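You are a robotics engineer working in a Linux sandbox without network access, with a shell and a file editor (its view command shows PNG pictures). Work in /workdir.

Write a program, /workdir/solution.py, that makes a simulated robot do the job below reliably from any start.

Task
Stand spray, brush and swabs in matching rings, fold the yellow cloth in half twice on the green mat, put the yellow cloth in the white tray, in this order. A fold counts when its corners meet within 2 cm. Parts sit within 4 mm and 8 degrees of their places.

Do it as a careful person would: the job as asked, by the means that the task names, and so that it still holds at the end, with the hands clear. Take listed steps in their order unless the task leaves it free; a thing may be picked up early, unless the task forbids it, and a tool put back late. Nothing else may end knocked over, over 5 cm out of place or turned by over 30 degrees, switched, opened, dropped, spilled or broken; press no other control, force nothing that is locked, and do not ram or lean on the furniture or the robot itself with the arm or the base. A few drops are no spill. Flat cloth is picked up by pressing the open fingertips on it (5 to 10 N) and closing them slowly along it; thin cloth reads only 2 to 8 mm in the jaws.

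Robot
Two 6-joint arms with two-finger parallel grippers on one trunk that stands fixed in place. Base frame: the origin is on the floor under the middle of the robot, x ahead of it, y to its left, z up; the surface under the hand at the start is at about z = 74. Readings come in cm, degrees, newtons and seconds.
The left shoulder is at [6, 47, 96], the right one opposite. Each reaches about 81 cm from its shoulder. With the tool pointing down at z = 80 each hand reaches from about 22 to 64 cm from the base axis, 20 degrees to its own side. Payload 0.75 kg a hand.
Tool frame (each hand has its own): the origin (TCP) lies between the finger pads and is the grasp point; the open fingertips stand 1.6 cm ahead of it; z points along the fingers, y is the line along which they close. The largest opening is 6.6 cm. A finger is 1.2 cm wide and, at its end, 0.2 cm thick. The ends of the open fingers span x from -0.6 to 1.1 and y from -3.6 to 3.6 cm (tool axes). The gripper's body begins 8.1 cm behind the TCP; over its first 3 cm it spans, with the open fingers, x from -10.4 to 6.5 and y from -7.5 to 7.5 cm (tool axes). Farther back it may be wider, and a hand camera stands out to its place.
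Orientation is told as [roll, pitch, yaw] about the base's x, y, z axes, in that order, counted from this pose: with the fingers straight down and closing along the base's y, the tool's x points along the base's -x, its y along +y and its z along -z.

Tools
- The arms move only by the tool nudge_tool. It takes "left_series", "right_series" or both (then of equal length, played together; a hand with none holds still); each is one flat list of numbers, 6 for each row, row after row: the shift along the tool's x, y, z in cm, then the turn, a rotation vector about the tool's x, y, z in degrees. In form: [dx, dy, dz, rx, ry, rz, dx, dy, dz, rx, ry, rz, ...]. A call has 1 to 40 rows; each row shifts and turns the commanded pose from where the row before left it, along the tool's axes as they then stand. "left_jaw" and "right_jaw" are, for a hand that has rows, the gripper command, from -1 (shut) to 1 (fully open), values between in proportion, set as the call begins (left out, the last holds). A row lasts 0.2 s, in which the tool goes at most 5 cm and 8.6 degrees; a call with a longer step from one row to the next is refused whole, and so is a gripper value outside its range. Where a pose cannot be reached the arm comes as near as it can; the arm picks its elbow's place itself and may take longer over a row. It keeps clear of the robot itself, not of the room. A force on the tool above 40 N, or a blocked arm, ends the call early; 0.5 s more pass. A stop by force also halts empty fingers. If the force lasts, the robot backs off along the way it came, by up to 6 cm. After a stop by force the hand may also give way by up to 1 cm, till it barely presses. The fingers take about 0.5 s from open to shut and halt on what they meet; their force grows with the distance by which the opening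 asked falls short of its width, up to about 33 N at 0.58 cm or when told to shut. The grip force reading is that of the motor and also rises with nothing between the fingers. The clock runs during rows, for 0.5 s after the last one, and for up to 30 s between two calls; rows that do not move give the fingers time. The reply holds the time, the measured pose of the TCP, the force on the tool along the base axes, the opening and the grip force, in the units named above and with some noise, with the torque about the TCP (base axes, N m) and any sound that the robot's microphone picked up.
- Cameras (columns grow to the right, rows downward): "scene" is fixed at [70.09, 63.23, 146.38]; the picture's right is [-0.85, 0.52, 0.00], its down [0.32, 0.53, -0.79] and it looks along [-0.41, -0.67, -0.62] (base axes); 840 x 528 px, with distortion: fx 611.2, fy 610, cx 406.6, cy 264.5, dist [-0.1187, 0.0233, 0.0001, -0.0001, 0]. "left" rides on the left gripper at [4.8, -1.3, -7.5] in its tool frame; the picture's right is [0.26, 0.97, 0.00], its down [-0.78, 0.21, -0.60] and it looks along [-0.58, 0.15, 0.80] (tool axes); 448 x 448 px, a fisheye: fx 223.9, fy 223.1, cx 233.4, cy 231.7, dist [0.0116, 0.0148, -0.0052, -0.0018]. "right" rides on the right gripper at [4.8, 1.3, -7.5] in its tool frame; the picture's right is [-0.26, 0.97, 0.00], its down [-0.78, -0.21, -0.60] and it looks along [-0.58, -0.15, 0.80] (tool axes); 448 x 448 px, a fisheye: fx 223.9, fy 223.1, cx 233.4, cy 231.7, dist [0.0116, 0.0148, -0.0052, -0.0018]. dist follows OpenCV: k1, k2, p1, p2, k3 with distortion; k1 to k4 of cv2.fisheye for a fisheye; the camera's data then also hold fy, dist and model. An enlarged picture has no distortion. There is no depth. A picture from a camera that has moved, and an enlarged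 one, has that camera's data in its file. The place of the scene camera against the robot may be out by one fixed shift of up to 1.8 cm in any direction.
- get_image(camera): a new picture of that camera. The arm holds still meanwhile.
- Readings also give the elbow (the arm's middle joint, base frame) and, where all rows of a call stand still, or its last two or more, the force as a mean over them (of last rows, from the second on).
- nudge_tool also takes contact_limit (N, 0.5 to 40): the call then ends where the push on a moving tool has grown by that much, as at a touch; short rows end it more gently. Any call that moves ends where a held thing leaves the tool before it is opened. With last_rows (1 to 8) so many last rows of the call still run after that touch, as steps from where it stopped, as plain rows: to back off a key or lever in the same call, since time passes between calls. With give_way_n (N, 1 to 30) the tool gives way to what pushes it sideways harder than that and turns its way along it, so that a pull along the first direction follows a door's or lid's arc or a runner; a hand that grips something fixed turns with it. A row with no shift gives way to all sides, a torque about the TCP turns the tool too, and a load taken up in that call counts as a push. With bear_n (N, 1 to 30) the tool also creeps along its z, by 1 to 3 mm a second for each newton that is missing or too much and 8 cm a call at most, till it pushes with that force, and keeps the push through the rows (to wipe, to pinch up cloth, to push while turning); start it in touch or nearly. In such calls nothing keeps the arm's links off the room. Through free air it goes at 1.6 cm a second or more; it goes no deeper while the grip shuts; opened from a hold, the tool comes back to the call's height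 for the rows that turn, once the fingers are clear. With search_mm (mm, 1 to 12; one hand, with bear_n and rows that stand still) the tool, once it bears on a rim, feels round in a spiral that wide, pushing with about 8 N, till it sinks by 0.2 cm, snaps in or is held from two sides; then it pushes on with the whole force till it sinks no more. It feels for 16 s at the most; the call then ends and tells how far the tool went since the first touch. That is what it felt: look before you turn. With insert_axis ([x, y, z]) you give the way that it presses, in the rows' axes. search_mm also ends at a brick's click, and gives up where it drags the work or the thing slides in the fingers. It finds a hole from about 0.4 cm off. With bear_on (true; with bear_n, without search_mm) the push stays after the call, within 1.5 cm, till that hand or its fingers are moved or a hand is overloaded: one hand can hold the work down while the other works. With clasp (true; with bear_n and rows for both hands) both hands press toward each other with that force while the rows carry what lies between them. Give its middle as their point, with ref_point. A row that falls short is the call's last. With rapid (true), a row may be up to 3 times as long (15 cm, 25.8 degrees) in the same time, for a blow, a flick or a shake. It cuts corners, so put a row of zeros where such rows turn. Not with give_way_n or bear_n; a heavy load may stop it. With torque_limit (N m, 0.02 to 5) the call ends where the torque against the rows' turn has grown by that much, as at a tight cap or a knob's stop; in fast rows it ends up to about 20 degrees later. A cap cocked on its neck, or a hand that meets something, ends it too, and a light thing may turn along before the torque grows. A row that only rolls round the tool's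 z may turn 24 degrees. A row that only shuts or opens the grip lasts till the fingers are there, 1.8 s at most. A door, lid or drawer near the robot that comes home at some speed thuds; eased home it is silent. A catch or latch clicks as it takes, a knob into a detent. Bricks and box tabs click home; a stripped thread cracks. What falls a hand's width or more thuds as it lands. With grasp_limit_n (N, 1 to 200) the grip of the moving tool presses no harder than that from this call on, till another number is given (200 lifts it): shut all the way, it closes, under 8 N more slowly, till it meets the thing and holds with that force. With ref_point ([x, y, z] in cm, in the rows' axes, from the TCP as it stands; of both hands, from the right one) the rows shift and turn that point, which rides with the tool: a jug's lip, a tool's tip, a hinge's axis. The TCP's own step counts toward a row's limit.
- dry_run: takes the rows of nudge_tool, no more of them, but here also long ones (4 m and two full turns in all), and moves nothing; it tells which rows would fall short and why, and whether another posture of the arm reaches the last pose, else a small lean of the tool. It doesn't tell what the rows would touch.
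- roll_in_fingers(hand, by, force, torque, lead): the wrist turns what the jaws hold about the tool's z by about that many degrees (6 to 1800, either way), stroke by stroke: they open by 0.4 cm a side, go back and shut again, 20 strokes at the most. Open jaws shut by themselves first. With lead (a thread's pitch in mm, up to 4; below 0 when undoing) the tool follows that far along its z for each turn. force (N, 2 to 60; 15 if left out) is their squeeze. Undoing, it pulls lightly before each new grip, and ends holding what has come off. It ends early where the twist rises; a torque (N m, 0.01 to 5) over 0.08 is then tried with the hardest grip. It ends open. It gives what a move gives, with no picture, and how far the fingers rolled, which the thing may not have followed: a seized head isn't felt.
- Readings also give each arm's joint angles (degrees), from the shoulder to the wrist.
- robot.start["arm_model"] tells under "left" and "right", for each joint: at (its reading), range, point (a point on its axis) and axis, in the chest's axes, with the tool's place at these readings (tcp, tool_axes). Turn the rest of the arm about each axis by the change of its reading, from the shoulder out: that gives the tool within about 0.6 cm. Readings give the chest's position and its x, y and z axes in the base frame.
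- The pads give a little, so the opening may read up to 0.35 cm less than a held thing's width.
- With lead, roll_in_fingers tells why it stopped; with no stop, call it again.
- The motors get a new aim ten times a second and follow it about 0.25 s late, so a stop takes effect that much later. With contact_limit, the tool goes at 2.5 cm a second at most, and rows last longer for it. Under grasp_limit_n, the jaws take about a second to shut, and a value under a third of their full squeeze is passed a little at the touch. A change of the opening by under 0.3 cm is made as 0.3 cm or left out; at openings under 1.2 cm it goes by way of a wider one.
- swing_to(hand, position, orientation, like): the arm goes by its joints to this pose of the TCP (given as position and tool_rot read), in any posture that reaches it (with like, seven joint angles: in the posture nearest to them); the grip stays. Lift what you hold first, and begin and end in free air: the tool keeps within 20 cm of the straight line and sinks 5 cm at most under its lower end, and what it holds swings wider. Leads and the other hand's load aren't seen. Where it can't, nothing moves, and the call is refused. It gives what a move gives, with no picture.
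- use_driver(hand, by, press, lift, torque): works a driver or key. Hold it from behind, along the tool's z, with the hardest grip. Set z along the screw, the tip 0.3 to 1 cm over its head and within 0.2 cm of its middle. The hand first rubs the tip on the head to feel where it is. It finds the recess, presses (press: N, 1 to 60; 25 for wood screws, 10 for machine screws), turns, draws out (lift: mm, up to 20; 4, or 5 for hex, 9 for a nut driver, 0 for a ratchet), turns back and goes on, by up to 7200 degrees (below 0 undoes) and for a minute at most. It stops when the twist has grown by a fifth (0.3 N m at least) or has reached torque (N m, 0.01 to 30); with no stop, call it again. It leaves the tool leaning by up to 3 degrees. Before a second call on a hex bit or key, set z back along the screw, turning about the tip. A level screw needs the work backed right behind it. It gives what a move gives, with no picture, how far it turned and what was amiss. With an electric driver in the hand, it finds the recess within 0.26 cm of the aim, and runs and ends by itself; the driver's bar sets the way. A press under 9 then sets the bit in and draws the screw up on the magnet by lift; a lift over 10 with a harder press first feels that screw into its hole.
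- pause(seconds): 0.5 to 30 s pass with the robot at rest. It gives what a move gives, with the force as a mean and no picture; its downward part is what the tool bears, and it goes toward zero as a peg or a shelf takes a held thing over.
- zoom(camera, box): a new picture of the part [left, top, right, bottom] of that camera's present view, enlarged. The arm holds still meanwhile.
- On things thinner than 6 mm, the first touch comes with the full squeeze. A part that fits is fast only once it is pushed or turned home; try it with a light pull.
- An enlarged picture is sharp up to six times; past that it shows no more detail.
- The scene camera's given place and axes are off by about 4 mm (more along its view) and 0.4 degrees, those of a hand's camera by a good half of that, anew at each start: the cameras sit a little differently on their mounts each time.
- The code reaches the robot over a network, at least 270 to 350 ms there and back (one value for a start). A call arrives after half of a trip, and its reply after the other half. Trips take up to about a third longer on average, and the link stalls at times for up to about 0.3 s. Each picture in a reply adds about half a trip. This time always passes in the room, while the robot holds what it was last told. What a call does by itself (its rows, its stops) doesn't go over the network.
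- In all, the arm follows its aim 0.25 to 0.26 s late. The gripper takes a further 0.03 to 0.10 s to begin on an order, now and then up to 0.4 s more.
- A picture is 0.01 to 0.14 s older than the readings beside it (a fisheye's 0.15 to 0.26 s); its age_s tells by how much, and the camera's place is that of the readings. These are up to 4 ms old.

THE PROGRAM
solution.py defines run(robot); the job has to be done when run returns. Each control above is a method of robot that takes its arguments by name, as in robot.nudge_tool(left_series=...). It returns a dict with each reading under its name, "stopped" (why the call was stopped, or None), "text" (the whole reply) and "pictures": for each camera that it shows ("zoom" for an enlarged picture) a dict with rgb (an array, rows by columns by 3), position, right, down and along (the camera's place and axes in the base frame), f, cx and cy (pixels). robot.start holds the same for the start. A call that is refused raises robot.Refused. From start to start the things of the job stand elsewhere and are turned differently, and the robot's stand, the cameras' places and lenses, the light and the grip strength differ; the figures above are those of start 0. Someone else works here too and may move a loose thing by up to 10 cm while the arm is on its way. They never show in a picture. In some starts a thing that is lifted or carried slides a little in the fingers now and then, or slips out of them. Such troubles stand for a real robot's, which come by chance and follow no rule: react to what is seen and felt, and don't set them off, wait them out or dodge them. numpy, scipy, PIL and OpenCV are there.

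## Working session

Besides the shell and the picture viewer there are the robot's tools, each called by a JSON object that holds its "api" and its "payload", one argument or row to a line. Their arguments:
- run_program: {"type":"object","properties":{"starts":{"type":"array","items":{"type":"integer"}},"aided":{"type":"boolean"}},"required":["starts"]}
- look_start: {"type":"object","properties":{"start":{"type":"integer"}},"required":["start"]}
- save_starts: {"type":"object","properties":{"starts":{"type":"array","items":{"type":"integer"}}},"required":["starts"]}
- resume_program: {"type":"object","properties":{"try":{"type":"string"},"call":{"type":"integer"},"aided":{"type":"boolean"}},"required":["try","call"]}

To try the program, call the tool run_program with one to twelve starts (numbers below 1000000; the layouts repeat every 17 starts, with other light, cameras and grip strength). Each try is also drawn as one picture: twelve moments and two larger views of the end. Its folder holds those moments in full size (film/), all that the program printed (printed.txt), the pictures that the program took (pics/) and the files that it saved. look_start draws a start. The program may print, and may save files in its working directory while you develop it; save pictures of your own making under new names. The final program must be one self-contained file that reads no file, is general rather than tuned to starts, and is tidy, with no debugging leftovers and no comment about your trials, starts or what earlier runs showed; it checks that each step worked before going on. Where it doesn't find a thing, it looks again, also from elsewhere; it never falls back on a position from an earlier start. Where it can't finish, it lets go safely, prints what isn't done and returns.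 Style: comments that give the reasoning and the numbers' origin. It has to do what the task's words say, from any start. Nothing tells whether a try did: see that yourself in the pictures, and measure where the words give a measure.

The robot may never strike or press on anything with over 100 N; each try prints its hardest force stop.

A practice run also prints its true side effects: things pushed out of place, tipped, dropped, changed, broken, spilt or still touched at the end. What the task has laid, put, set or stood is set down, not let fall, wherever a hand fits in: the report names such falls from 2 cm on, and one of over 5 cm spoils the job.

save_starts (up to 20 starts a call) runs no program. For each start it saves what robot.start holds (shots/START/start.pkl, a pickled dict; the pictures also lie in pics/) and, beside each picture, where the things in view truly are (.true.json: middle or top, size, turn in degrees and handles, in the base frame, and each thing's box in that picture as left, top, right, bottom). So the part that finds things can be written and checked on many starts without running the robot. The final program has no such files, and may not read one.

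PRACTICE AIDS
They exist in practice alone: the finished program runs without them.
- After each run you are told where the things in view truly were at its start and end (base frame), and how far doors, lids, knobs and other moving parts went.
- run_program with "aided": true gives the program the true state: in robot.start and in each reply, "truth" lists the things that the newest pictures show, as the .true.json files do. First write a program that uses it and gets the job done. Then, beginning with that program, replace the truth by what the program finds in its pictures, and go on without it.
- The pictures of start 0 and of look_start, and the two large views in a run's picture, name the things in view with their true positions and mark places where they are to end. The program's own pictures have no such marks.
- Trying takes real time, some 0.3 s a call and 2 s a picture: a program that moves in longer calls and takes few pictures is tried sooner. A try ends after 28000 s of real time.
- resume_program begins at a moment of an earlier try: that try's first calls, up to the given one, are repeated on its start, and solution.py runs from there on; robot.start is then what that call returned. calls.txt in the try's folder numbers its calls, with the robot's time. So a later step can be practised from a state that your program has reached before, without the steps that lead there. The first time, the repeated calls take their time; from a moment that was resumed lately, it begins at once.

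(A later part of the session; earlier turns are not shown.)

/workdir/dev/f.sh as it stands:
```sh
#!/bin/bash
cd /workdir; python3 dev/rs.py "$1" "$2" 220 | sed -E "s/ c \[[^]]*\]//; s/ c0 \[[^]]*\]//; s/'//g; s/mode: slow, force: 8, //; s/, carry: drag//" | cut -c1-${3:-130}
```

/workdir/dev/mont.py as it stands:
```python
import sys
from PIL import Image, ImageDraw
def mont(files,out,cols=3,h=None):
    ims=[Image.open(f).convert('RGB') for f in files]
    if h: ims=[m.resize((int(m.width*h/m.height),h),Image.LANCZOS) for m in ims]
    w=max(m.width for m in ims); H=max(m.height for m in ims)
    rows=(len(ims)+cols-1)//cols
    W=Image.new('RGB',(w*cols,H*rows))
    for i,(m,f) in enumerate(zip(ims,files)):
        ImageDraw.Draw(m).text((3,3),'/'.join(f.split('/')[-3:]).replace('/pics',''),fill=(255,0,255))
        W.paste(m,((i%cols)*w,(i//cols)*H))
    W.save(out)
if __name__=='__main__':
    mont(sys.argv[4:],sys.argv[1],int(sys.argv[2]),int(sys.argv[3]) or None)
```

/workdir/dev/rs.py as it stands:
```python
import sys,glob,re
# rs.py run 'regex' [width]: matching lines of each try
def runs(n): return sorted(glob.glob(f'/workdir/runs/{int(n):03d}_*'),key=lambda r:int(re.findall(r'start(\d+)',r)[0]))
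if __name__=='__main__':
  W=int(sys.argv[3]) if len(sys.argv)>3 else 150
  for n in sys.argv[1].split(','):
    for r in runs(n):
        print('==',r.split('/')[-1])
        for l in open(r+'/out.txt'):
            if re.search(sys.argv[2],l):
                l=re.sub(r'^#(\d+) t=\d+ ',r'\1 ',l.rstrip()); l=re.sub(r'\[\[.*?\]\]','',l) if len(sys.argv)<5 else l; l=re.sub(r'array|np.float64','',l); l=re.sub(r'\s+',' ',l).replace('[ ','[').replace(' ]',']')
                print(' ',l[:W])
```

{"api": "run_program", "payload": {
  "starts": [0,24,38,64,70,100,105,128,141,153,177,191],
  "aided": true
}}

```text
start 0: the program ran to its end; ended at 61 s after 41 calls; force stops 0; side effects: none; picture: runs/026_start0/film.png
truly, at the start (base frame, cm): screen spray middle [61.4, -45.0, 79.6], turned 40.0 degrees; dust brush middle [69.0, -16.5, 78.2], turned 88.0 degrees; swab tube middle [67.9, -31.0, 78.0], turned -88.0 degrees; yellow cloth middle [46.0, 7.0, 74.3], its own corners [[27.6, 22.0, 74.3], [31.1, -10.2, 74.3], [63.3, -7.4, 74.3], [59.8, 24.8, 74.3]], 100% lying open; green mat top [47.3, 8.0, 74.2], turned 90.0 degrees; white tray top [39.1, -25.0, 74.4], turned 90.0 degrees; battery cell middle [34.8, -43.0, 75.5], turned -90.0 degrees; battery cell middle [38.8, -43.0, 75.5], turned 90.0 degrees; white tray middle [41.8, -25.0, 75.7], turned -90.0 degrees; battery cell middle [42.8, -43.0, 75.5], turned 90.0 degrees; battery cell middle [46.8, -43.0, 75.5], turned -90.0 degrees; cell rest middle [44.8, -43.0, 74.5], turned -90.0 degrees; battery cell middle [50.8, -43.0, 75.5], turned -90.0 degrees; battery cell middle [54.8, -43.0, 75.5], turned 90.0 degrees; lower battery shell middle [44.8, -64.0, 74.6], turned -90.0 degrees
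truly, at the end (base frame, cm): screen spray middle [61.4, -45.0, 79.6], turned 40.0 degrees; dust brush middle [69.0, -16.5, 78.2], turned 88.0 degrees; swab tube middle [67.9, -31.0, 78.0], turned -88.0 degrees; yellow cloth middle [46.2, 7.0, 74.4], its own corners [[29.5, 22.5, 74.3], [31.0, -9.9, 74.3], [63.3, -7.4, 74.3], [59.2, 24.7, 74.3]], 99% lying open; green mat top [47.3, 8.0, 74.2], turned 90.0 degrees; white tray top [39.1, -25.0, 74.4], turned 90.0 degrees; white tray middle [41.8, -25.0, 75.7], turned -90.0 degrees; port board middle [48.8, 58.8, 75.6], turned -90.0 degrees; loudspeaker middle [54.7, 58.8, 75.7], turned -90.0 degrees; battery cell middle [34.8, -43.0, 75.5], turned -90.0 degrees; battery cell middle [38.8, -43.0, 75.5], turned 90.0 degrees; battery cell middle [42.8, -43.0, 75.5], turned 90.0 degrees; battery cell middle [46.8, -43.0, 75.5], turned -90.0 degrees; cell rest middle [44.8, -43.0, 74.5], turned -90.0 degrees; battery cell middle [50.8, -43.0, 75.5], turned -90.0 degrees; module rest middle [53.3, 63.0, 74.7], turned -90.0 degrees

start 24: the program ran to its end; ended at 214 s after 130 calls; force stops 0; side effects: none; picture: runs/026_start24/film.png
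truly, at the start (base frame, cm): screen spray middle [67.1, -28.9, 79.6], turned -89.0 degrees; dust brush middle [61.1, -39.8, 78.2], turned 88.0 degrees; swab tube middle [60.5, -25.8, 78.0], turned -92.0 degrees; yellow cloth middle [49.2, 7.8, 74.3], its own corners [[32.6, 24.6, 74.3], [32.7, -7.7, 74.3], [65.0, -8.3, 74.3], [64.9, 24.0, 74.3]], 100% lying open; green mat top [47.3, 8.0, 74.2], turned 90.0 degrees; white tray top [39.1, -25.0, 74.4], turned 90.0 degrees; minus contact middle [35.6, -83.1, 75.5], turned -90.0 degrees; bridge contact middle [42.2, -83.1, 75.5], turned -90.0 degrees; contact rest middle [44.8, -85.5, 74.5], turned -90.0 degrees; lower battery shell middle [44.8, -64.0, 74.6], turned -90.0 degrees; white tray middle [41.8, -25.0, 75.7], turned -90.0 degrees; upper battery shell middle [56.3, -64.0, 74.7], turned -90.0 degrees; battery cell middle [34.8, -43.0, 75.5], turned -90.0 degrees; battery cell middle [38.8, -43.0, 75.5], turned 90.0 degrees
truly, at the end (base frame, cm): screen spray middle [67.1, -28.9, 79.6], turned -89.0 degrees; dust brush middle [61.1, -39.8, 78.2], turned 88.0 degrees; swab tube middle [60.5, -25.8, 78.0], turned -92.0 degrees; yellow cloth middle [40.3, -23.8, 76.2], its own corners [[35.3, -15.1, 75.1], [41.7, -20.1, 74.5], [43.1, -15.3, 77.6], [44.6, -13.1, 77.9]], 23% lying open; green mat top [47.3, 8.0, 74.2], turned 90.0 degrees; white tray top [39.1, -25.0, 74.4], turned 90.0 degrees; white tray middle [41.8, -25.0, 75.7], turned -90.0 degrees; battery cell middle [34.8, -43.0, 75.5], turned -90.0 degrees; battery cell middle [38.8, -43.0, 75.5], turned 90.0 degrees; battery cell middle [42.8, -43.0, 75.5], turned 90.0 degrees; cell rest middle [44.8, -43.0, 74.5], turned -90.0 degrees; battery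 cell middle [46.8, -43.0, 75.5], turned -90.0 degrees; battery cell middle [50.8, -43.0, 75.5], turned -90.0 degrees; battery cell middle [54.8, -43.0, 75.5], turned 90.0 degrees; port board middle [48.8, 58.8, 75.6], turned -90.0 degrees; loudspeaker middle [54.7, 58.8, 75.7], turned -90.0 degrees

start 38: the program ran to its end; ended at 207 s after 129 calls; force stops 0; side effects: none; picture: runs/026_start38/film.png
truly, at the start (base frame, cm): screen spray middle [63.7, -40.5, 79.6], turned -136.0 degrees; dust brush middle [59.7, -25.6, 78.2], turned -145.0 degrees; swab tube middle [68.8, -22.5, 78.0], turned -136.0 degrees; yellow cloth middle [47.5, 6.2, 74.3], its own corners [[29.7, 21.9, 74.3], [32.0, -10.4, 74.3], [64.2, -8.8, 74.3], [62.0, 23.4, 74.3]], 100% lying open; green mat top [47.3, 3.0, 74.2], turned 90.0 degrees; white tray top [39.1, -30.0, 74.4], turned 90.0 degrees; minus contact middle [35.6, -88.1, 75.5], turned -90.0 degrees; bridge contact middle [42.2, -88.1, 75.5], turned -90.0 degrees; lower battery shell middle [44.8, -69.0, 74.6], turned -90.0 degrees; contact rest middle [44.8, -90.5, 74.5], turned -90.0 degrees; battery cell middle [34.8, -48.0, 75.5], turned -90.0 degrees; upper battery shell middle [56.3, -69.0, 74.7], turned -90.0 degrees; battery cell middle [38.8, -48.0, 75.5], turned 90.0 degrees; battery cell middle [42.8, -48.0, 75.5], turned 90.0 degrees; cell rest middle [44.8, -48.0, 74.5], turned -90.0 degrees
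truly, at the end (base frame, cm): screen spray middle [63.7, -40.5, 79.6], turned -136.0 degrees; dust brush middle [59.7, -25.6, 78.2], turned -145.0 degrees; swab tube middle [68.8, -22.5, 78.0], turned -136.0 degrees; yellow cloth middle [39.2, -29.6, 74.9], its own corners [[29.9, -20.2, 74.5], [31.5, -24.5, 74.6], [32.3, -23.9, 74.6], [35.7, -20.4, 77.8]], 30% lying open; green mat top [47.3, 3.0, 74.2], turned 90.0 degrees; white tray top [39.1, -30.0, 74.4], turned 90.0 degrees; white tray middle [41.8, -30.0, 75.7], turned -90.0 degrees; battery cell middle [34.8, -48.0, 75.5], turned -90.0 degrees; battery cell middle [38.8, -48.0, 75.5], turned 90.0 degrees; battery cell middle [42.8, -48.0, 75.5], turned 90.0 degrees; cell rest middle [44.8, -48.0, 74.5], turned -90.0 degrees; battery cell middle [46.8, -48.0, 75.5], turned -90.0 degrees; battery cell middle [50.8, -48.0, 75.5], turned -90.0 degrees; battery cell middle [54.8, -48.0, 75.5], turned 90.0 degrees; port board middle [48.8, 53.8, 75.6], turned -90.0 degrees; loudspeaker middle [54.7, 53.8, 75.7], turned -90.0 degrees

start 64: the program ran to its end; ended at 216 s after 126 calls; force stops 0; side effects: none; picture: runs/026_start64/film.png
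truly, at the start (base frame, cm): screen spray middle [66.5, -18.6, 79.6], turned 165.0 degrees; dust brush middle [65.7, -30.4, 78.2], turned -76.0 degrees; swab tube middle [60.9, -41.2, 78.0], turned 7.0 degrees; yellow cloth middle [45.7, 5.7, 74.3], its own corners [[27.6, 21.0, 74.3], [30.5, -11.2, 74.3], [62.7, -9.0, 74.3], [59.8, 23.2, 74.3]], 100% lying open; green mat top [47.3, 8.0, 74.2], turned 90.0 degrees; white tray top [39.1, -25.0, 74.4], turned 90.0 degrees; white tray middle [41.8, -25.0, 75.7], turned -90.0 degrees; battery cell middle [38.8, -43.0, 75.5], turned 90.0 degrees; battery cell middle [34.8, -43.0, 75.5], turned -90.0 degrees; battery cell middle [42.8, -43.0, 75.5], turned 90.0 degrees; battery cell middle [46.8, -43.0, 75.5], turned -90.0 degrees; cell rest middle [44.8, -43.0, 74.5], turned -90.0 degrees; battery cell middle [50.8, -43.0, 75.5], turned -90.0 degrees; battery cell middle [54.8, -43.0, 75.5], turned 90.0 degrees
truly, at the end (base frame, cm): screen spray middle [66.5, -18.6, 79.6], turned 165.0 degrees; dust brush middle [65.7, -30.4, 78.2], turned -76.0 degrees; swab tube middle [60.9, -41.2, 78.0], turned 7.0 degrees; yellow cloth middle [39.1, -18.4, 76.1], its own corners [[29.3, -17.4, 78.0], [33.4, -23.8, 74.5], [34.3, -7.2, 74.3], [34.3, -5.7, 74.4]], 32% lying open; green mat top [47.3, 8.0, 74.2], turned 90.0 degrees; white tray top [39.1, -25.0, 74.4], turned 90.0 degrees; white tray middle [41.8, -25.0, 75.7], turned -90.0 degrees; battery cell middle [34.8, -43.0, 75.5], turned -90.0 degrees; battery cell middle [38.8, -43.0, 75.5], turned 90.0 degrees; battery cell middle [42.8, -43.0, 75.5], turned 90.0 degrees; cell rest middle [44.8, -43.0, 74.5], turned -90.0 degrees; battery cell middle [46.8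, -43.0, 75.5], turned -90.0 degrees; battery cell middle [50.8, -43.0, 75.5], turned -90.0 degrees; battery cell middle [54.8, -43.0, 75.5], turned 90.0 degrees; port board middle [48.8, 58.8, 75.6], turned -90.0 degrees; loudspeaker middle [54.7, 58.8, 75.7], turned -90.0 degrees

start 70: the program ran to its end; ended at 213 s after 127 calls; force stops 0; side effects: none; picture: runs/026_start70/film.png
truly, at the start (base frame, cm): screen spray middle [71.4, -23.9, 79.6], turned 0.0 degrees; dust brush middle [58.7, -35.9, 78.2], turned -178.0 degrees; swab tube middle [58.8, -26.3, 78.0], turned -145.0 degrees; yellow cloth middle [50.5, -1.5, 74.3], its own corners [[31.9, 13.1, 74.3], [35.9, -18.9, 74.3], [68.0, -15.5, 74.3], [64.0, 16.5, 74.3]], 100% lying open; green mat top [47.3, -2.0, 74.2], turned 90.0 degrees; white tray top [39.1, -35.0, 74.4], turned 90.0 degrees; white tray middle [41.8, -35.0, 75.7], turned -90.0 degrees; battery cell middle [42.8, -53.0, 75.5], turned 90.0 degrees; battery cell middle [46.8, -53.0, 75.5], turned -90.0 degrees; battery cell middle [38.8, -53.0, 75.5], turned 90.0 degrees; battery cell middle [50.8, -53.0, 75.5], turned -90.0 degrees; battery cell middle [34.8, -53.0, 75.5], turned -90.0 degrees; cell rest middle [44.8, -53.0, 74.5], turned -90.0 degrees; battery cell middle [54.8, -53.0, 75.5], turned 90.0 degrees
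truly, at the end (base frame, cm): screen spray middle [71.4, -23.9, 79.6], turned 0.0 degrees; dust brush middle [58.7, -35.9, 78.2], turned -178.0 degrees; swab tube middle [58.8, -26.3, 78.0], turned -145.0 degrees; yellow cloth middle [39.7, -32.9, 75.8], its own corners [[30.5, -24.6, 78.0], [36.1, -30.9, 74.5], [40.8, -22.5, 76.0], [41.2, -20.8, 75.3]], 29% lying open; green mat top [47.3, -2.0, 74.2], turned 90.0 degrees; white tray top [39.1, -35.0, 74.4], turned 90.0 degrees; white tray middle [41.8, -35.0, 75.7], turned -90.0 degrees; battery cell middle [34.8, -53.0, 75.5], turned -90.0 degrees; battery cell middle [38.8, -53.0, 75.5], turned 90.0 degrees; battery cell middle [42.8, -53.0, 75.5], turned 90.0 degrees; cell rest middle [44.8, -53.0, 74.5], turned -90.0 degrees; battery cell middle [46.8, -53.0, 75.5], turned -90.0 degrees; battery cell middle [50.8, -53.0, 75.5], turned -90.0 degrees; battery cell middle [54.8, -53.0, 75.5], turned 90.0 degrees; port board middle [48.8, 48.8, 75.6], turned -90.0 degrees; phone battery middle [48.7, 55.4, 75.7], turned -90.0 degrees

start 100: the program ran to its end; ended at 212 s after 131 calls; force stops 0; side effects: none; picture: runs/026_start100/film.png
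truly, at the start (base frame, cm): screen spray middle [65.6, -42.1, 79.6], turned 99.0 degrees; dust brush middle [62.4, -29.7, 78.2], turned -149.0 degrees; swab tube middle [59.4, -42.3, 78.0], turned 51.0 degrees; yellow cloth middle [46.4, 0.3, 74.3], its own corners [[29.2, 16.6, 74.3], [30.3, -15.7, 74.3], [62.6, -15.3, 74.3], [61.5, 17.0, 74.3]], 100% lying open; green mat top [47.3, -2.0, 74.2], turned 90.0 degrees; white tray top [39.1, -35.0, 74.4], turned 90.0 degrees; battery cell middle [34.8, -53.0, 75.5], turned -90.0 degrees; battery cell middle [38.8, -53.0, 75.5], turned 90.0 degrees; white tray middle [41.8, -35.0, 75.7], turned -90.0 degrees; battery cell middle [42.8, -53.0, 75.5], turned 90.0 degrees; battery cell middle [46.8, -53.0, 75.5], turned -90.0 degrees; cell rest middle [44.8, -53.0, 74.5], turned -90.0 degrees; battery cell middle [50.8, -53.0, 75.5], turned -90.0 degrees; battery cell middle [54.8, -53.0, 75.5], turned 90.0 degrees
truly, at the end (base frame, cm): screen spray middle [65.6, -42.1, 79.6], turned 99.0 degrees; dust brush middle [62.4, -29.7, 78.2], turned -149.0 degrees; swab tube middle [59.4, -42.3, 78.0], turned 51.0 degrees; yellow cloth middle [39.3, -31.3, 76.0], its own corners [[37.9, -22.6, 76.4], [43.1, -33.5, 74.5], [42.6, -21.8, 75.4], [41.4, -16.5, 74.3]], 28% lying open; green mat top [47.3, -2.0, 74.2], turned 90.0 degrees; white tray top [39.1, -35.0, 74.4], turned 90.0 degrees; white tray middle [41.8, -35.0, 75.7], turned -90.0 degrees; battery cell middle [34.8, -53.0, 75.5], turned -90.0 degrees; battery cell middle [38.8, -53.0, 75.5], turned 90.0 degrees; battery cell middle [42.8, -53.0, 75.5], turned 90.0 degrees; cell rest middle [44.8, -53.0, 74.5], turned -90.0 degrees; battery cell middle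 [46.8, -53.0, 75.5], turned -90.0 degrees; battery cell middle [50.8, -53.0, 75.5], turned -90.0 degrees; battery cell middle [54.8, -53.0, 75.5], turned 90.0 degrees; port board middle [48.8, 48.8, 75.6], turned -90.0 degrees; loudspeaker middle [54.7, 48.8, 75.7], turned -90.0 degrees

start 105: the program ran to its end; ended at 217 s after 128 calls; force stops 0; side effects: none; picture: runs/026_start105/film.png
truly, at the start (base frame, cm): screen spray middle [63.0, -22.0, 79.6], turned 85.0 degrees; dust brush middle [58.3, -20.8, 78.2], turned 3.0 degrees; swab tube middle [67.3, -28.1, 78.0], turned 127.0 degrees; yellow cloth middle [45.0, 7.6, 74.3], its own corners [[26.8, 22.7, 74.3], [30.0, -9.4, 74.3], [62.2, -6.9, 74.3], [58.9, 25.3, 74.3]], 100% lying open; green mat top [47.3, 8.0, 74.2], turned 90.0 degrees; white tray top [39.1, -25.0, 74.4], turned 90.0 degrees; white tray middle [41.8, -25.0, 75.7], turned -90.0 degrees; battery cell middle [42.8, -43.0, 75.5], turned 90.0 degrees; battery cell middle [38.8, -43.0, 75.5], turned 90.0 degrees; battery cell middle [46.8, -43.0, 75.5], turned -90.0 degrees; battery cell middle [34.8, -43.0, 75.5], turned -90.0 degrees; cell rest middle [44.8, -43.0, 74.5], turned -90.0 degrees; battery cell middle [50.8, -43.0, 75.5], turned -90.0 degrees; battery cell middle [54.8, -43.0, 75.5], turned 90.0 degrees
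truly, at the end (base frame, cm): screen spray middle [63.0, -22.0, 79.6], turned 85.0 degrees; dust brush middle [58.3, -20.8, 78.2], turned 3.0 degrees; swab tube middle [67.3, -28.1, 78.0], turned 127.0 degrees; yellow cloth middle [38.3, -25.9, 75.9], its own corners [[29.2, -23.0, 76.2], [29.1, -27.5, 76.7], [40.3, -32.4, 74.5], [42.2, -26.1, 74.6]], 21% lying open; green mat top [47.3, 8.0, 74.2], turned 90.0 degrees; white tray top [39.1, -25.0, 74.4], turned 90.0 degrees; white tray middle [41.8, -25.0, 75.7], turned -90.0 degrees; battery cell middle [34.8, -43.0, 75.5], turned -90.0 degrees; battery cell middle [38.8, -43.0, 75.5], turned 90.0 degrees; battery cell middle [42.8, -43.0, 75.5], turned 90.0 degrees; cell rest middle [44.8, -43.0, 74.5], turned -90.0 degrees; battery cell middle [46.8, -43.0, 75.5], turned -90.0 degrees; battery cell middle [50.8, -43.0, 75.5], turned -90.0 degrees; battery cell middle [54.8, -43.0, 75.5], turned 90.0 degrees; port board middle [48.8, 58.8, 75.6], turned -90.0 degrees; loudspeaker middle [54.7, 58.8, 75.7], turned -90.0 degrees

start 128: the program ran to its end; ended at 204 s after 127 calls; force stops 0; side effects: none; picture: runs/026_start128/film.png
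truly, at the start (base frame, cm): screen spray middle [60.0, -22.8, 79.6], turned 149.0 degrees; dust brush middle [60.8, -35.2, 78.2], turned -93.0 degrees; swab tube middle [68.4, -33.7, 78.0], turned -13.0 degrees; yellow cloth middle [45.0, 10.9, 74.3], its own corners [[26.7, 25.9, 74.3], [30.1, -6.2, 74.3], [62.2, -3.5, 74.3], [58.8, 28.6, 74.3]], 100% lying open; green mat top [47.3, 8.0, 74.2], turned 90.0 degrees; white tray top [39.1, -25.0, 74.4], turned 90.0 degrees; battery cell middle [42.8, -43.0, 75.5], turned 90.0 degrees; battery cell middle [38.8, -43.0, 75.5], turned 90.0 degrees; battery cell middle [46.8, -43.0, 75.5], turned -90.0 degrees; battery cell middle [34.8, -43.0, 75.5], turned -90.0 degrees; cell rest middle [44.8, -43.0, 74.5], turned -90.0 degrees; battery cell middle [50.8, -43.0, 75.5], turned -90.0 degrees; battery cell middle [54.8, -43.0, 75.5], turned 90.0 degrees; white tray middle [41.8, -25.0, 75.7], turned -90.0 degrees; lower battery shell middle [44.8, -64.0, 74.6], turned -90.0 degrees; upper battery shell middle [56.3, -64.0, 74.7], turned -90.0 degrees
truly, at the end (base frame, cm): screen spray middle [60.0, -22.8, 79.6], turned 149.0 degrees; dust brush middle [60.8, -35.2, 78.2], turned -93.0 degrees; swab tube middle [68.4, -33.7, 78.0], turned -13.0 degrees; yellow cloth middle [39.2, -21.9, 75.9], its own corners [[36.2, -19.6, 74.5], [33.0, -30.3, 75.2], [37.4, -9.2, 74.3], [43.3, -5.9, 74.3]], 30% lying open; green mat top [47.3, 8.0, 74.2], turned 90.0 degrees; white tray top [39.1, -25.0, 74.4], turned 90.0 degrees; white tray middle [41.8, -25.0, 75.7], turned -90.0 degrees; battery cell middle [34.8, -43.0, 75.5], turned -90.0 degrees; battery cell middle [38.8, -43.0, 75.5], turned 90.0 degrees; battery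 cell middle [42.8, -43.0, 75.5], turned 90.0 degrees; cell rest middle [44.8, -43.0, 74.5], turned -90.0 degrees; battery cell middle [46.8, -43.0, 75.5], turned -90.0 degrees; battery cell middle [50.8, -43.0, 75.5], turned -90.0 degrees; battery cell middle [54.8, -43.0, 75.5], turned 90.0 degrees; port board middle [48.8, 58.8, 75.6], turned -90.0 degrees; phone battery middle [48.7, 65.4, 75.7], turned -90.0 degrees

start 141: the program ran to its end; ended at 233 s after 146 calls; force stops 0; side effects: none; picture: runs/026_start141/film.png
truly, at the start (base frame, cm): screen spray middle [72.9, -24.1, 79.6], turned 88.0 degrees; dust brush middle [60.4, -28.3, 78.2], turned -36.0 degrees; swab tube middle [61.7, -41.7, 78.0], turned 133.0 degrees; yellow cloth middle [48.7, -3.0, 74.3], its own corners [[29.2, 10.5, 74.3], [35.2, -21.3, 74.3], [67.0, -16.0, 74.3], [61.1, 15.8, 74.3]], 100% lying open; green mat top [47.3, -2.0, 74.2], turned 90.0 degrees; white tray top [39.1, -35.0, 74.4], turned 90.0 degrees; white tray middle [41.8, -35.0, 75.7], turned -90.0 degrees; battery cell middle [34.8, -53.0, 75.5], turned -90.0 degrees; battery cell middle [38.8, -53.0, 75.5], turned 90.0 degrees; battery cell middle [42.8, -53.0, 75.5], turned 90.0 degrees; battery cell middle [46.8, -53.0, 75.5], turned -90.0 degrees; cell rest middle [44.8, -53.0, 74.5], turned -90.0 degrees; battery cell middle [50.8, -53.0, 75.5], turned -90.0 degrees; battery cell middle [54.8, -53.0, 75.5], turned 90.0 degrees
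truly, at the end (base frame, cm): screen spray middle [72.9, -24.1, 79.6], turned 88.0 degrees; dust brush middle [60.4, -28.3, 78.2], turned -36.0 degrees; swab tube middle [61.7, -41.7, 78.0], turned 133.0 degrees; yellow cloth middle [39.7, -33.8, 75.5], its own corners [[31.1, -25.3, 77.1], [30.9, -31.5, 74.5], [47.2, -22.9, 76.4], [43.3, -24.6, 77.8]], 30% lying open; green mat top [47.3, -2.0, 74.2], turned 90.0 degrees; white tray top [39.1, -35.0, 74.4], turned 90.0 degrees; white tray middle [41.8, -35.0, 75.7], turned -90.0 degrees; battery cell middle [34.8, -53.0, 75.5], turned -90.0 degrees; battery cell middle [38.8, -53.0, 75.5], turned 90.0 degrees; battery cell middle [42.8, -53.0, 75.5], turned 90.0 degrees; cell rest middle [44.8, -53.0, 74.5], turned -90.0 degrees; battery cell middle [46.8, -53.0, 75.5], turned -90.0 degrees; battery cell middle [50.8, -53.0, 75.5], turned -90.0 degrees; battery cell middle [54.8, -53.0, 75.5], turned 90.0 degrees; port board middle [48.8, 48.8, 75.6], turned -90.0 degrees; phone battery middle [48.7, 55.4, 75.7], turned -90.0 degrees

start 153: the program ran to its end; ended at 204 s after 124 calls; force stops 0; side effects: none; picture: runs/026_start153/film.png
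truly, at the start (base frame, cm): screen spray middle [61.4, -45.0, 79.6], turned 40.0 degrees; dust brush middle [69.0, -16.5, 78.2], turned 88.0 degrees; swab tube middle [67.9, -31.0, 78.0], turned -88.0 degrees; yellow cloth middle [46.0, 7.0, 74.3], its own corners [[27.6, 22.0, 74.3], [31.1, -10.2, 74.3], [63.3, -7.4, 74.3], [59.8, 24.8, 74.3]], 100% lying open; green mat top [47.3, 8.0, 74.2], turned 90.0 degrees; white tray top [39.1, -25.0, 74.4], turned 90.0 degrees; white tray middle [41.8, -25.0, 75.7], turned -90.0 degrees; battery cell middle [42.8, -43.0, 75.5], turned 90.0 degrees; battery cell middle [38.8, -43.0, 75.5], turned 90.0 degrees; battery cell middle [46.8, -43.0, 75.5], turned -90.0 degrees; battery cell middle [34.8, -43.0, 75.5], turned -90.0 degrees; cell rest middle [44.8, -43.0, 74.5], turned -90.0 degrees; battery cell middle [50.8, -43.0, 75.5], turned -90.0 degrees; battery cell middle [54.8, -43.0, 75.5], turned 90.0 degrees
truly, at the end (base frame, cm): screen spray middle [61.4, -45.0, 79.6], turned 40.0 degrees; dust brush middle [69.0, -16.5, 78.2], turned 88.0 degrees; swab tube middle [67.9, -31.0, 78.0], turned -88.0 degrees; yellow cloth middle [40.2, -23.3, 75.6], its own corners [[32.0, -13.7, 76.3], [37.8, -18.0, 74.5], [35.3, -16.8, 75.2], [41.0, -15.3, 78.5]], 23% lying open; green mat top [47.3, 8.0, 74.2], turned 90.0 degrees; white tray top [39.1, -25.0, 74.4], turned 90.0 degrees; white tray middle [41.8, -25.0, 75.7], turned -90.0 degrees; battery cell middle [34.8, -43.0, 75.5], turned -90.0 degrees; battery cell middle [38.8, -43.0, 75.5], turned 90.0 degrees; battery cell middle [42.8, -43.0, 75.5], turned 90.0 degrees; cell rest middle [44.8, -43.0, 74.5], turned -90.0 degrees; battery cell middle [46.8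, -43.0, 75.5], turned -90.0 degrees; battery cell middle [50.8, -43.0, 75.5], turned -90.0 degrees; battery cell middle [54.8, -43.0, 75.5], turned 90.0 degrees; port board middle [48.8, 58.8, 75.6], turned -90.0 degrees; loudspeaker middle [54.7, 58.8, 75.7], turned -90.0 degrees

start 177: the program ran to its end; ended at 199 s after 124 calls; force stops 0; side effects: none; picture: runs/026_start177/film.png
truly, at the start (base frame, cm): screen spray middle [67.1, -28.9, 79.6], turned -89.0 degrees; dust brush middle [61.1, -39.8, 78.2], turned 88.0 degrees; swab tube middle [60.6, -25.8, 78.0], turned -92.0 degrees; yellow cloth middle [49.2, 7.8, 74.3], its own corners [[32.6, 24.6, 74.3], [32.7, -7.7, 74.3], [65.0, -8.3, 74.3], [64.9, 24.0, 74.3]], 100% lying open; green mat top [47.3, 8.0, 74.2], turned 90.0 degrees; white tray top [39.1, -25.0, 74.4], turned 90.0 degrees; white tray middle [41.8, -25.0, 75.7], turned -90.0 degrees; battery cell middle [34.8, -43.0, 75.5], turned -90.0 degrees; battery cell middle [38.8, -43.0, 75.5], turned 90.0 degrees; battery cell middle [42.8, -43.0, 75.5], turned 90.0 degrees; battery cell middle [46.8, -43.0, 75.5], turned -90.0 degrees; cell rest middle [44.8, -43.0, 74.5], turned -90.0 degrees; battery cell middle [50.8, -43.0, 75.5], turned -90.0 degrees; battery cell middle [54.8, -43.0, 75.5], turned 90.0 degrees
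truly, at the end (base frame, cm): screen spray middle [67.1, -28.9, 79.6], turned -89.0 degrees; dust brush middle [61.1, -39.8, 78.2], turned 88.0 degrees; swab tube middle [60.6, -25.8, 78.0], turned -92.0 degrees; yellow cloth middle [39.6, -24.8, 75.8], its own corners [[31.1, -16.6, 74.5], [37.0, -22.5, 75.4], [41.4, -15.1, 75.1], [38.8, -11.5, 76.1]], 27% lying open; green mat top [47.3, 8.0, 74.2], turned 90.0 degrees; white tray top [39.1, -25.0, 74.4], turned 90.0 degrees; white tray middle [41.8, -25.0, 75.7], turned -90.0 degrees; battery cell middle [34.8, -43.0, 75.5], turned -90.0 degrees; battery cell middle [38.8, -43.0, 75.5], turned 90.0 degrees; battery cell middle [42.8, -43.0, 75.5], turned 90.0 degrees; cell rest middle [44.8, -43.0, 74.5], turned -90.0 degrees; battery cell middle [46.8, -43.0, 75.5], turned -90.0 degrees; battery cell middle [50.8, -43.0, 75.5], turned -90.0 degrees; battery cell middle [54.8, -43.0, 75.5], turned 90.0 degrees; port board middle [48.8, 58.8, 75.6], turned -90.0 degrees; phone battery middle [48.7, 65.4, 75.7], turned -90.0 degrees

start 191: the program ran to its end; ended at 223 s after 141 calls; force stops 0; side effects: none; picture: runs/026_start191/film.png
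truly, at the start (base frame, cm): screen spray middle [63.7, -40.5, 79.6], turned -136.0 degrees; dust brush middle [59.7, -25.6, 78.2], turned -145.0 degrees; swab tube middle [68.8, -22.5, 78.0], turned -136.0 degrees; yellow cloth middle [47.5, 6.2, 74.3], its own corners [[29.7, 21.9, 74.3], [32.0, -10.4, 74.3], [64.2, -8.8, 74.3], [62.0, 23.4, 74.3]], 100% lying open; green mat top [47.3, 3.0, 74.2], turned 90.0 degrees; white tray top [39.1, -30.0, 74.4], turned 90.0 degrees; white tray middle [41.8, -30.0, 75.7], turned -90.0 degrees; battery cell middle [34.8, -48.0, 75.5], turned -90.0 degrees; battery cell middle [38.8, -48.0, 75.5], turned 90.0 degrees; battery cell middle [42.8, -48.0, 75.5], turned 90.0 degrees; battery cell middle [46.8, -48.0, 75.5], turned -90.0 degrees; cell rest middle [44.8, -48.0, 74.5], turned -90.0 degrees; battery cell middle [50.8, -48.0, 75.5], turned -90.0 degrees; battery cell middle [54.8, -48.0, 75.5], turned 90.0 degrees
truly, at the end (base frame, cm): screen spray middle [63.7, -40.5, 79.6], turned -136.0 degrees; dust brush middle [59.7, -25.6, 78.2], turned -145.0 degrees; swab tube middle [68.8, -22.5, 78.0], turned -136.0 degrees; yellow cloth middle [38.4, 1.8, 75.3], its own corners [[32.1, -7.2, 74.8], [40.0, -10.9, 74.5], [31.1, 5.1, 74.3], [26.6, 7.1, 74.3]], 32% lying open; green mat top [47.3, 3.0, 74.2], turned 90.0 degrees; white tray middle [41.8, -30.0, 75.7], turned -90.0 degrees; port board middle [48.8, 53.8, 75.6], turned -90.0 degrees; phone battery middle [48.7, 60.4, 75.7], turned -90.0 degrees; module rest middle [53.3, 58.0, 74.7], turned -90.0 degrees
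```

```bash
cd /workdir; dev/f.sh 026 'FOLD|TROUBLE|PINCHED' 110 | head -90; python3 dev/mont.py /tmp/m.png 4 300 $(for s in 24 38 64 128; do ls runs/026_start$s/dbg_*up1.png runs/026_start$s/dbg_*down1.png runs/026_start$s/dbg_*FOLD1_right.png runs/026_start$s/dbg_*turned2.png; done)
```

```text
== 026_start0
  17 PINCHED left 0 0 0.1 [-0.11 -0.15 0.] [0.12 -0.03 0.]
  28 PINCHED left 1 0 0.0 [0.04 -0.1 0.] [0.01 -0.13 0.]
  39 PINCHED left 2 0 0.0 [-0.13 -0.06 0.] [-0.03 -0.23 0.]
  41 TROUBLE Traceback (most recent call last):
== 026_start24
  17 PINCHED left 0 0 0.7 [-0.2 0.02 0.] [0.14 -0.25 0.]
  29 PINCHED right 0 0 0.7 [-0.21 0.03 0.] [0.11 0.21 0.]
  49 FOLD1 top 77.8 3-0 [3.8 0.5 0.] 2-1 [0.6 1. 0.] 0-1 [-0.8 32.4 0.] max 33.0
  60 PINCHED right 0 0 0.61 [0.18 0.06 0.] [-0.08 0.09 0.]
  74 PINCHED left 0 8 0.37 [0.29 0.3 0.] [0.12 0.12 0.]
  98 FOLD2 top 78.2 3-0 [-2.4 15. 0.] 2-1 [-0.9 15.1 -0.3] 0-1 [-2.2 1.2 -0.3] max 16.8
  116 PINCHED right 0 28 0.24 [0.05 0.45 0.] [0.69 0.05 0.]
== 026_start38
  17 PINCHED left 0 0 0.15 [-0.13 -0.17 0.] [-0.08 -0.44 0.]
  29 PINCHED right 0 0 0.4 [-0.04 -0.02 0.] [0.2 0.12 0.]
  49 FOLD1 top 76.1 3-0 [4.7 0.5 0.] 2-1 [2.1 1.2 0.] 0-1 [0.9 32.3 0.] max 33.3
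  60 PINCHED right 0 0 0.25 [0.15 -0.01 0.] [0.2 0.24 0.]
  74 PINCHED left 0 6 0.43 [0.2 0.12 0.] [1.07 0.2 0.]
  97 FOLD2 top 77.8 3-0 [5.4 3. 0.2] 2-1 [0.3 0.1 0.1] 0-1 [0.5 1.3 0.1] max 7.3
  115 PINCHED right 0 0 0.78 [-0. -0.07 0.] [0.2 -0.12 0.]
== 026_start64
  17 PINCHED left 0 0 0.7 [-0.17 -0.07 0.] [0.01 -0.29 0.]
  29 PINCHED right 0 0 0.84 [-0.11 0.1 0.] [0.19 0.27 0.]
  49 FOLD1 top 76.5 3-0 [1.4 -2. 0.] 2-1 [2.9 -1.6 0.] 0-1 [0.3 32.4 0.] max 34.1
  60 PINCHED right 0 0 0.23 [-0.02 0.02 0.] [-0.05 0.19 0.]
  74 PINCHED left 0 0 0.61 [0.24 -0.04 0.] [0.19 0.25 0.]
  97 FOLD2 top 78.4 3-0 [-5.1 10.4 0.] 2-1 [-7.5 15.8 -0.5] 0-1 [-7.2 5. -0.5] max 19.7
  112 PINCHED right 0 0 0.44 [0.06 0.3 0.] [-0.1 0.41 0.]
== 026_start70
  18 PINCHED left 0 0 0.62 [0. -0.32 0.] [0.07 -0.04 0.]
  31 PINCHED right 0 0 0.22 [0.2 0.15 0.] [0.1 0.1 0.]
  51 FOLD1 top 77.1 3-0 [5.5 -1.1 0.] 2-1 [4. -1.5 0.] 0-1 [-3.6 31.3 0.] max 33.7
  61 PINCHED right 0 0 0.68 [-0.04 -0.04 0.] [-0.06 0.19 0.]
  74 PINCHED left 0 14 0.84 [0.36 -0.15 0.] [0.36 0.17 0.]
  97 FOLD2 top 79.3 3-0 [9.5 2.1 0.] 2-1 [12.3 2. 0.] 0-1 [3.6 8.9 0.] max 17.1
  112 PINCHED right 0 0 0.78 [-0.16 0.23 0.] [0.12 0.04 0.]
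== 026_start100
  18 PINCHED left 0 0 0.18 [-0.15 -0.12 0.] [-0.01 -0.46 0.]
  31 PINCHED right 0 0 0.22 [-0.06 -0.02 0.] [0.04 0.04 0.]
  51 FOLD1 top 76.8 3-0 [6.3 -1. -0.1] 2-1 [5.6 -0.5 0.] 0-1 [-1.5 32.4 0.1] max 33.7
  61 PINCHED right 0 0 0.22 [0.03 -0.19 0.] [-0.03 0.08 0.]
  74 PINCHED left 0 16 0.18 [0.32 -0.1 0.] [0.27 0.03 0.]
  98 FOLD2 top 78.3 3-0 [-4.4 16.5 0.3] 2-1 [-8.4 11.9 0.2] 0-1 [-6.5 3.6 0.] max 22.9
  116 PINCHED right 0 28 0.18 [0.37 0.07 0.] [-0.36 0.33 0.]
== 026_start105
  18 PINCHED left 0 0 0.49 [-0.04 0.02 0.] [0.05 -0.44 0.]
  31 PINCHED right 0 0 0.23 [0.25 0.33 0.] [0.02 0.18 0.]
  51 FOLD1 top 79.2 3-0 [18.5 -15.2 -0.7] 2-1 [7.8 -0.7 0.9] 0-1 [-5. 28.1 0.6] max 31.5
  61 PINCHED right 0 0 0.66 [0.06 -0.07 0.] [0.03 0.09 0.]
  74 PINCHED left 0 26 0.13 [0.28 -0.19 0.] [0.22 0.16 0.]
  98 FOLD2 top 78.2 3-0 [16.5 -15.1 0.] 2-1 [9.4 -9.2 -3.1] 0-1 [-3. 5.4 -3.1] max 22.4
  113 PINCHED right 0 0 0.49 [0.09 -0.03 0.] [0.01 -0.05 0.]
== 026_start128
  18 PINCHED left 0 0 0.22 [-0.13 0.08 0.] [0.11 0.15 0.]
  31 PINCHED right 0 0 0.53 [-0.24 -0.08 0.] [-0.25 0.53 0.]
  51 FOLD1 top 77.3 3-0 [3.3 1.4 -0.1] 2-1 [-0.1 1.6 0.] 0-1 [3.8 31.7 0.2] max 33.9
  61 PINCHED right 0 0 0.17 [0.14 -0.31 0.] [0.68 -0.08 0.]
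  74 PINCHED left 0 6 0.31 [0.22 0.15 0.] [0.29 0.24 0.]
  97 FOLD2 top 78.5 3-0 [-6. 19.2 -0.9] 2-1 [-2.3 11.2 -0.8] 0-1 [-0.5 -0.1 0.1] max 20.2
  112 PINCHED right 0 0 0.31 [0.22 0.12 0.] [-0.25 0.22 0.]
== 026_start141
  16 PINCHED left 0 0 0.07 [0. -0.07 0.] [0.19 -0.07 0.]
  26 PINCHED left 1 0 0.24 [-0.14 -0.25 0.] [0.21 0.03 0.]
  37 PINCHED right 0 0 0.1 [-0.06 0.02 0.] [0.49 -0.01 0.]
  47 PINCHED right 1 0 0.24 [-0.21 0.13 0.] [0.22 0.23 0.]
  67 FOLD1 top 76.9 3-0 [2.8 -1.1 -0.1] 2-1 [4.5 -1.2 0.] 0-1 [-1.4 31.3 0.1] max 33.0
  78 PINCHED right 0 0 0.28 [0.1 0.04 0.] [0.2 -0.07 0.]
  92 PINCHED left 0 10 0.24 [0.34 -0.31 0.] [0. -0.3 0.]
  117 FOLD2 top 79.4 3-0 [12.2 4.7 2.2] 2-1 [15.8 5.7 0.4] 0-1 [2.4 4.8 0.1] max 17.6
  132 PINCHED right 0 0 0.35 [-0.06 -0.13 0.] [0.1 -0.09 0.]
== 026_start153
  16 PINCHED left 0 0 0.13 [0.02 -0.12 0.] [0.16 -0.26 0.]
  27 PINCHED right 0 0 0.19 [-0. 0.13 0.] [0.6 -0.1 0.]
  47 FOLD1 top 76.6 3-0 [4.6 -0.5 0.] 2-1 [5.9 -0.3 -0.5] 0-1 [0.1 32.2 -0.5] max 33.0
  58 PINCHED right 0 0 0.17 [0.05 0.02 0.] [0.21 0.06 0.]
  72 PINCHED left 0 0 0.84 [0.3 0.02 0.] [0.06 0.1 0.]
  95 FOLD2 top 78.8 3-0 [-2.4 12.9 0.1] 2-1 [-2.1 5.5 0.3] 0-1 [-6.3 1. -0.1] max 16.4
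  110 PINCHED right 0 20 0.63 [0.37 0.08 0.] [1.14 -0.27 0.]
== 026_start177
  16 PINCHED left 0 0 0.13 [0.15 -0.05 0.] [0.3 -0.11 0.]
  27 PINCHED right 0 0 0.18 [-0.09 -0.04 0.] [0.48 -0.09 0.]
  47 FOLD1 top 75.9 3-0 [4.1 -0.6 -0.1] 2-1 [3.6 -0.4 0.] 0-1 [1.6 32.3 0.1] max 32.8
  58 PINCHED right 0 0 0.8 [0.07 -0.01 0.] [-0.64 0.04 0.]
  72 PINCHED left 0 6 0.18 [0.31 -0.48 0.] [0.76 0.21 0.]
  95 FOLD2 top 79.1 3-0 [8.8 8.3 -0.1] 2-1 [12.6 5. -1.7] 0-1 [1.1 1.3 -1.5] max 13.9
  110 PINCHED right 0 0 0.3 [0.03 0.05 0.] [0.05 0.07 0.]
== 026_start191
  16 PINCHED left 0 0 0.19 [-0.06 0.16 0.] [0.18 -0.33 0.]
  27 PINCHED right 0 0 0.16 [0.04 -0.12 0.] [0.75 -0.03 0.]
```

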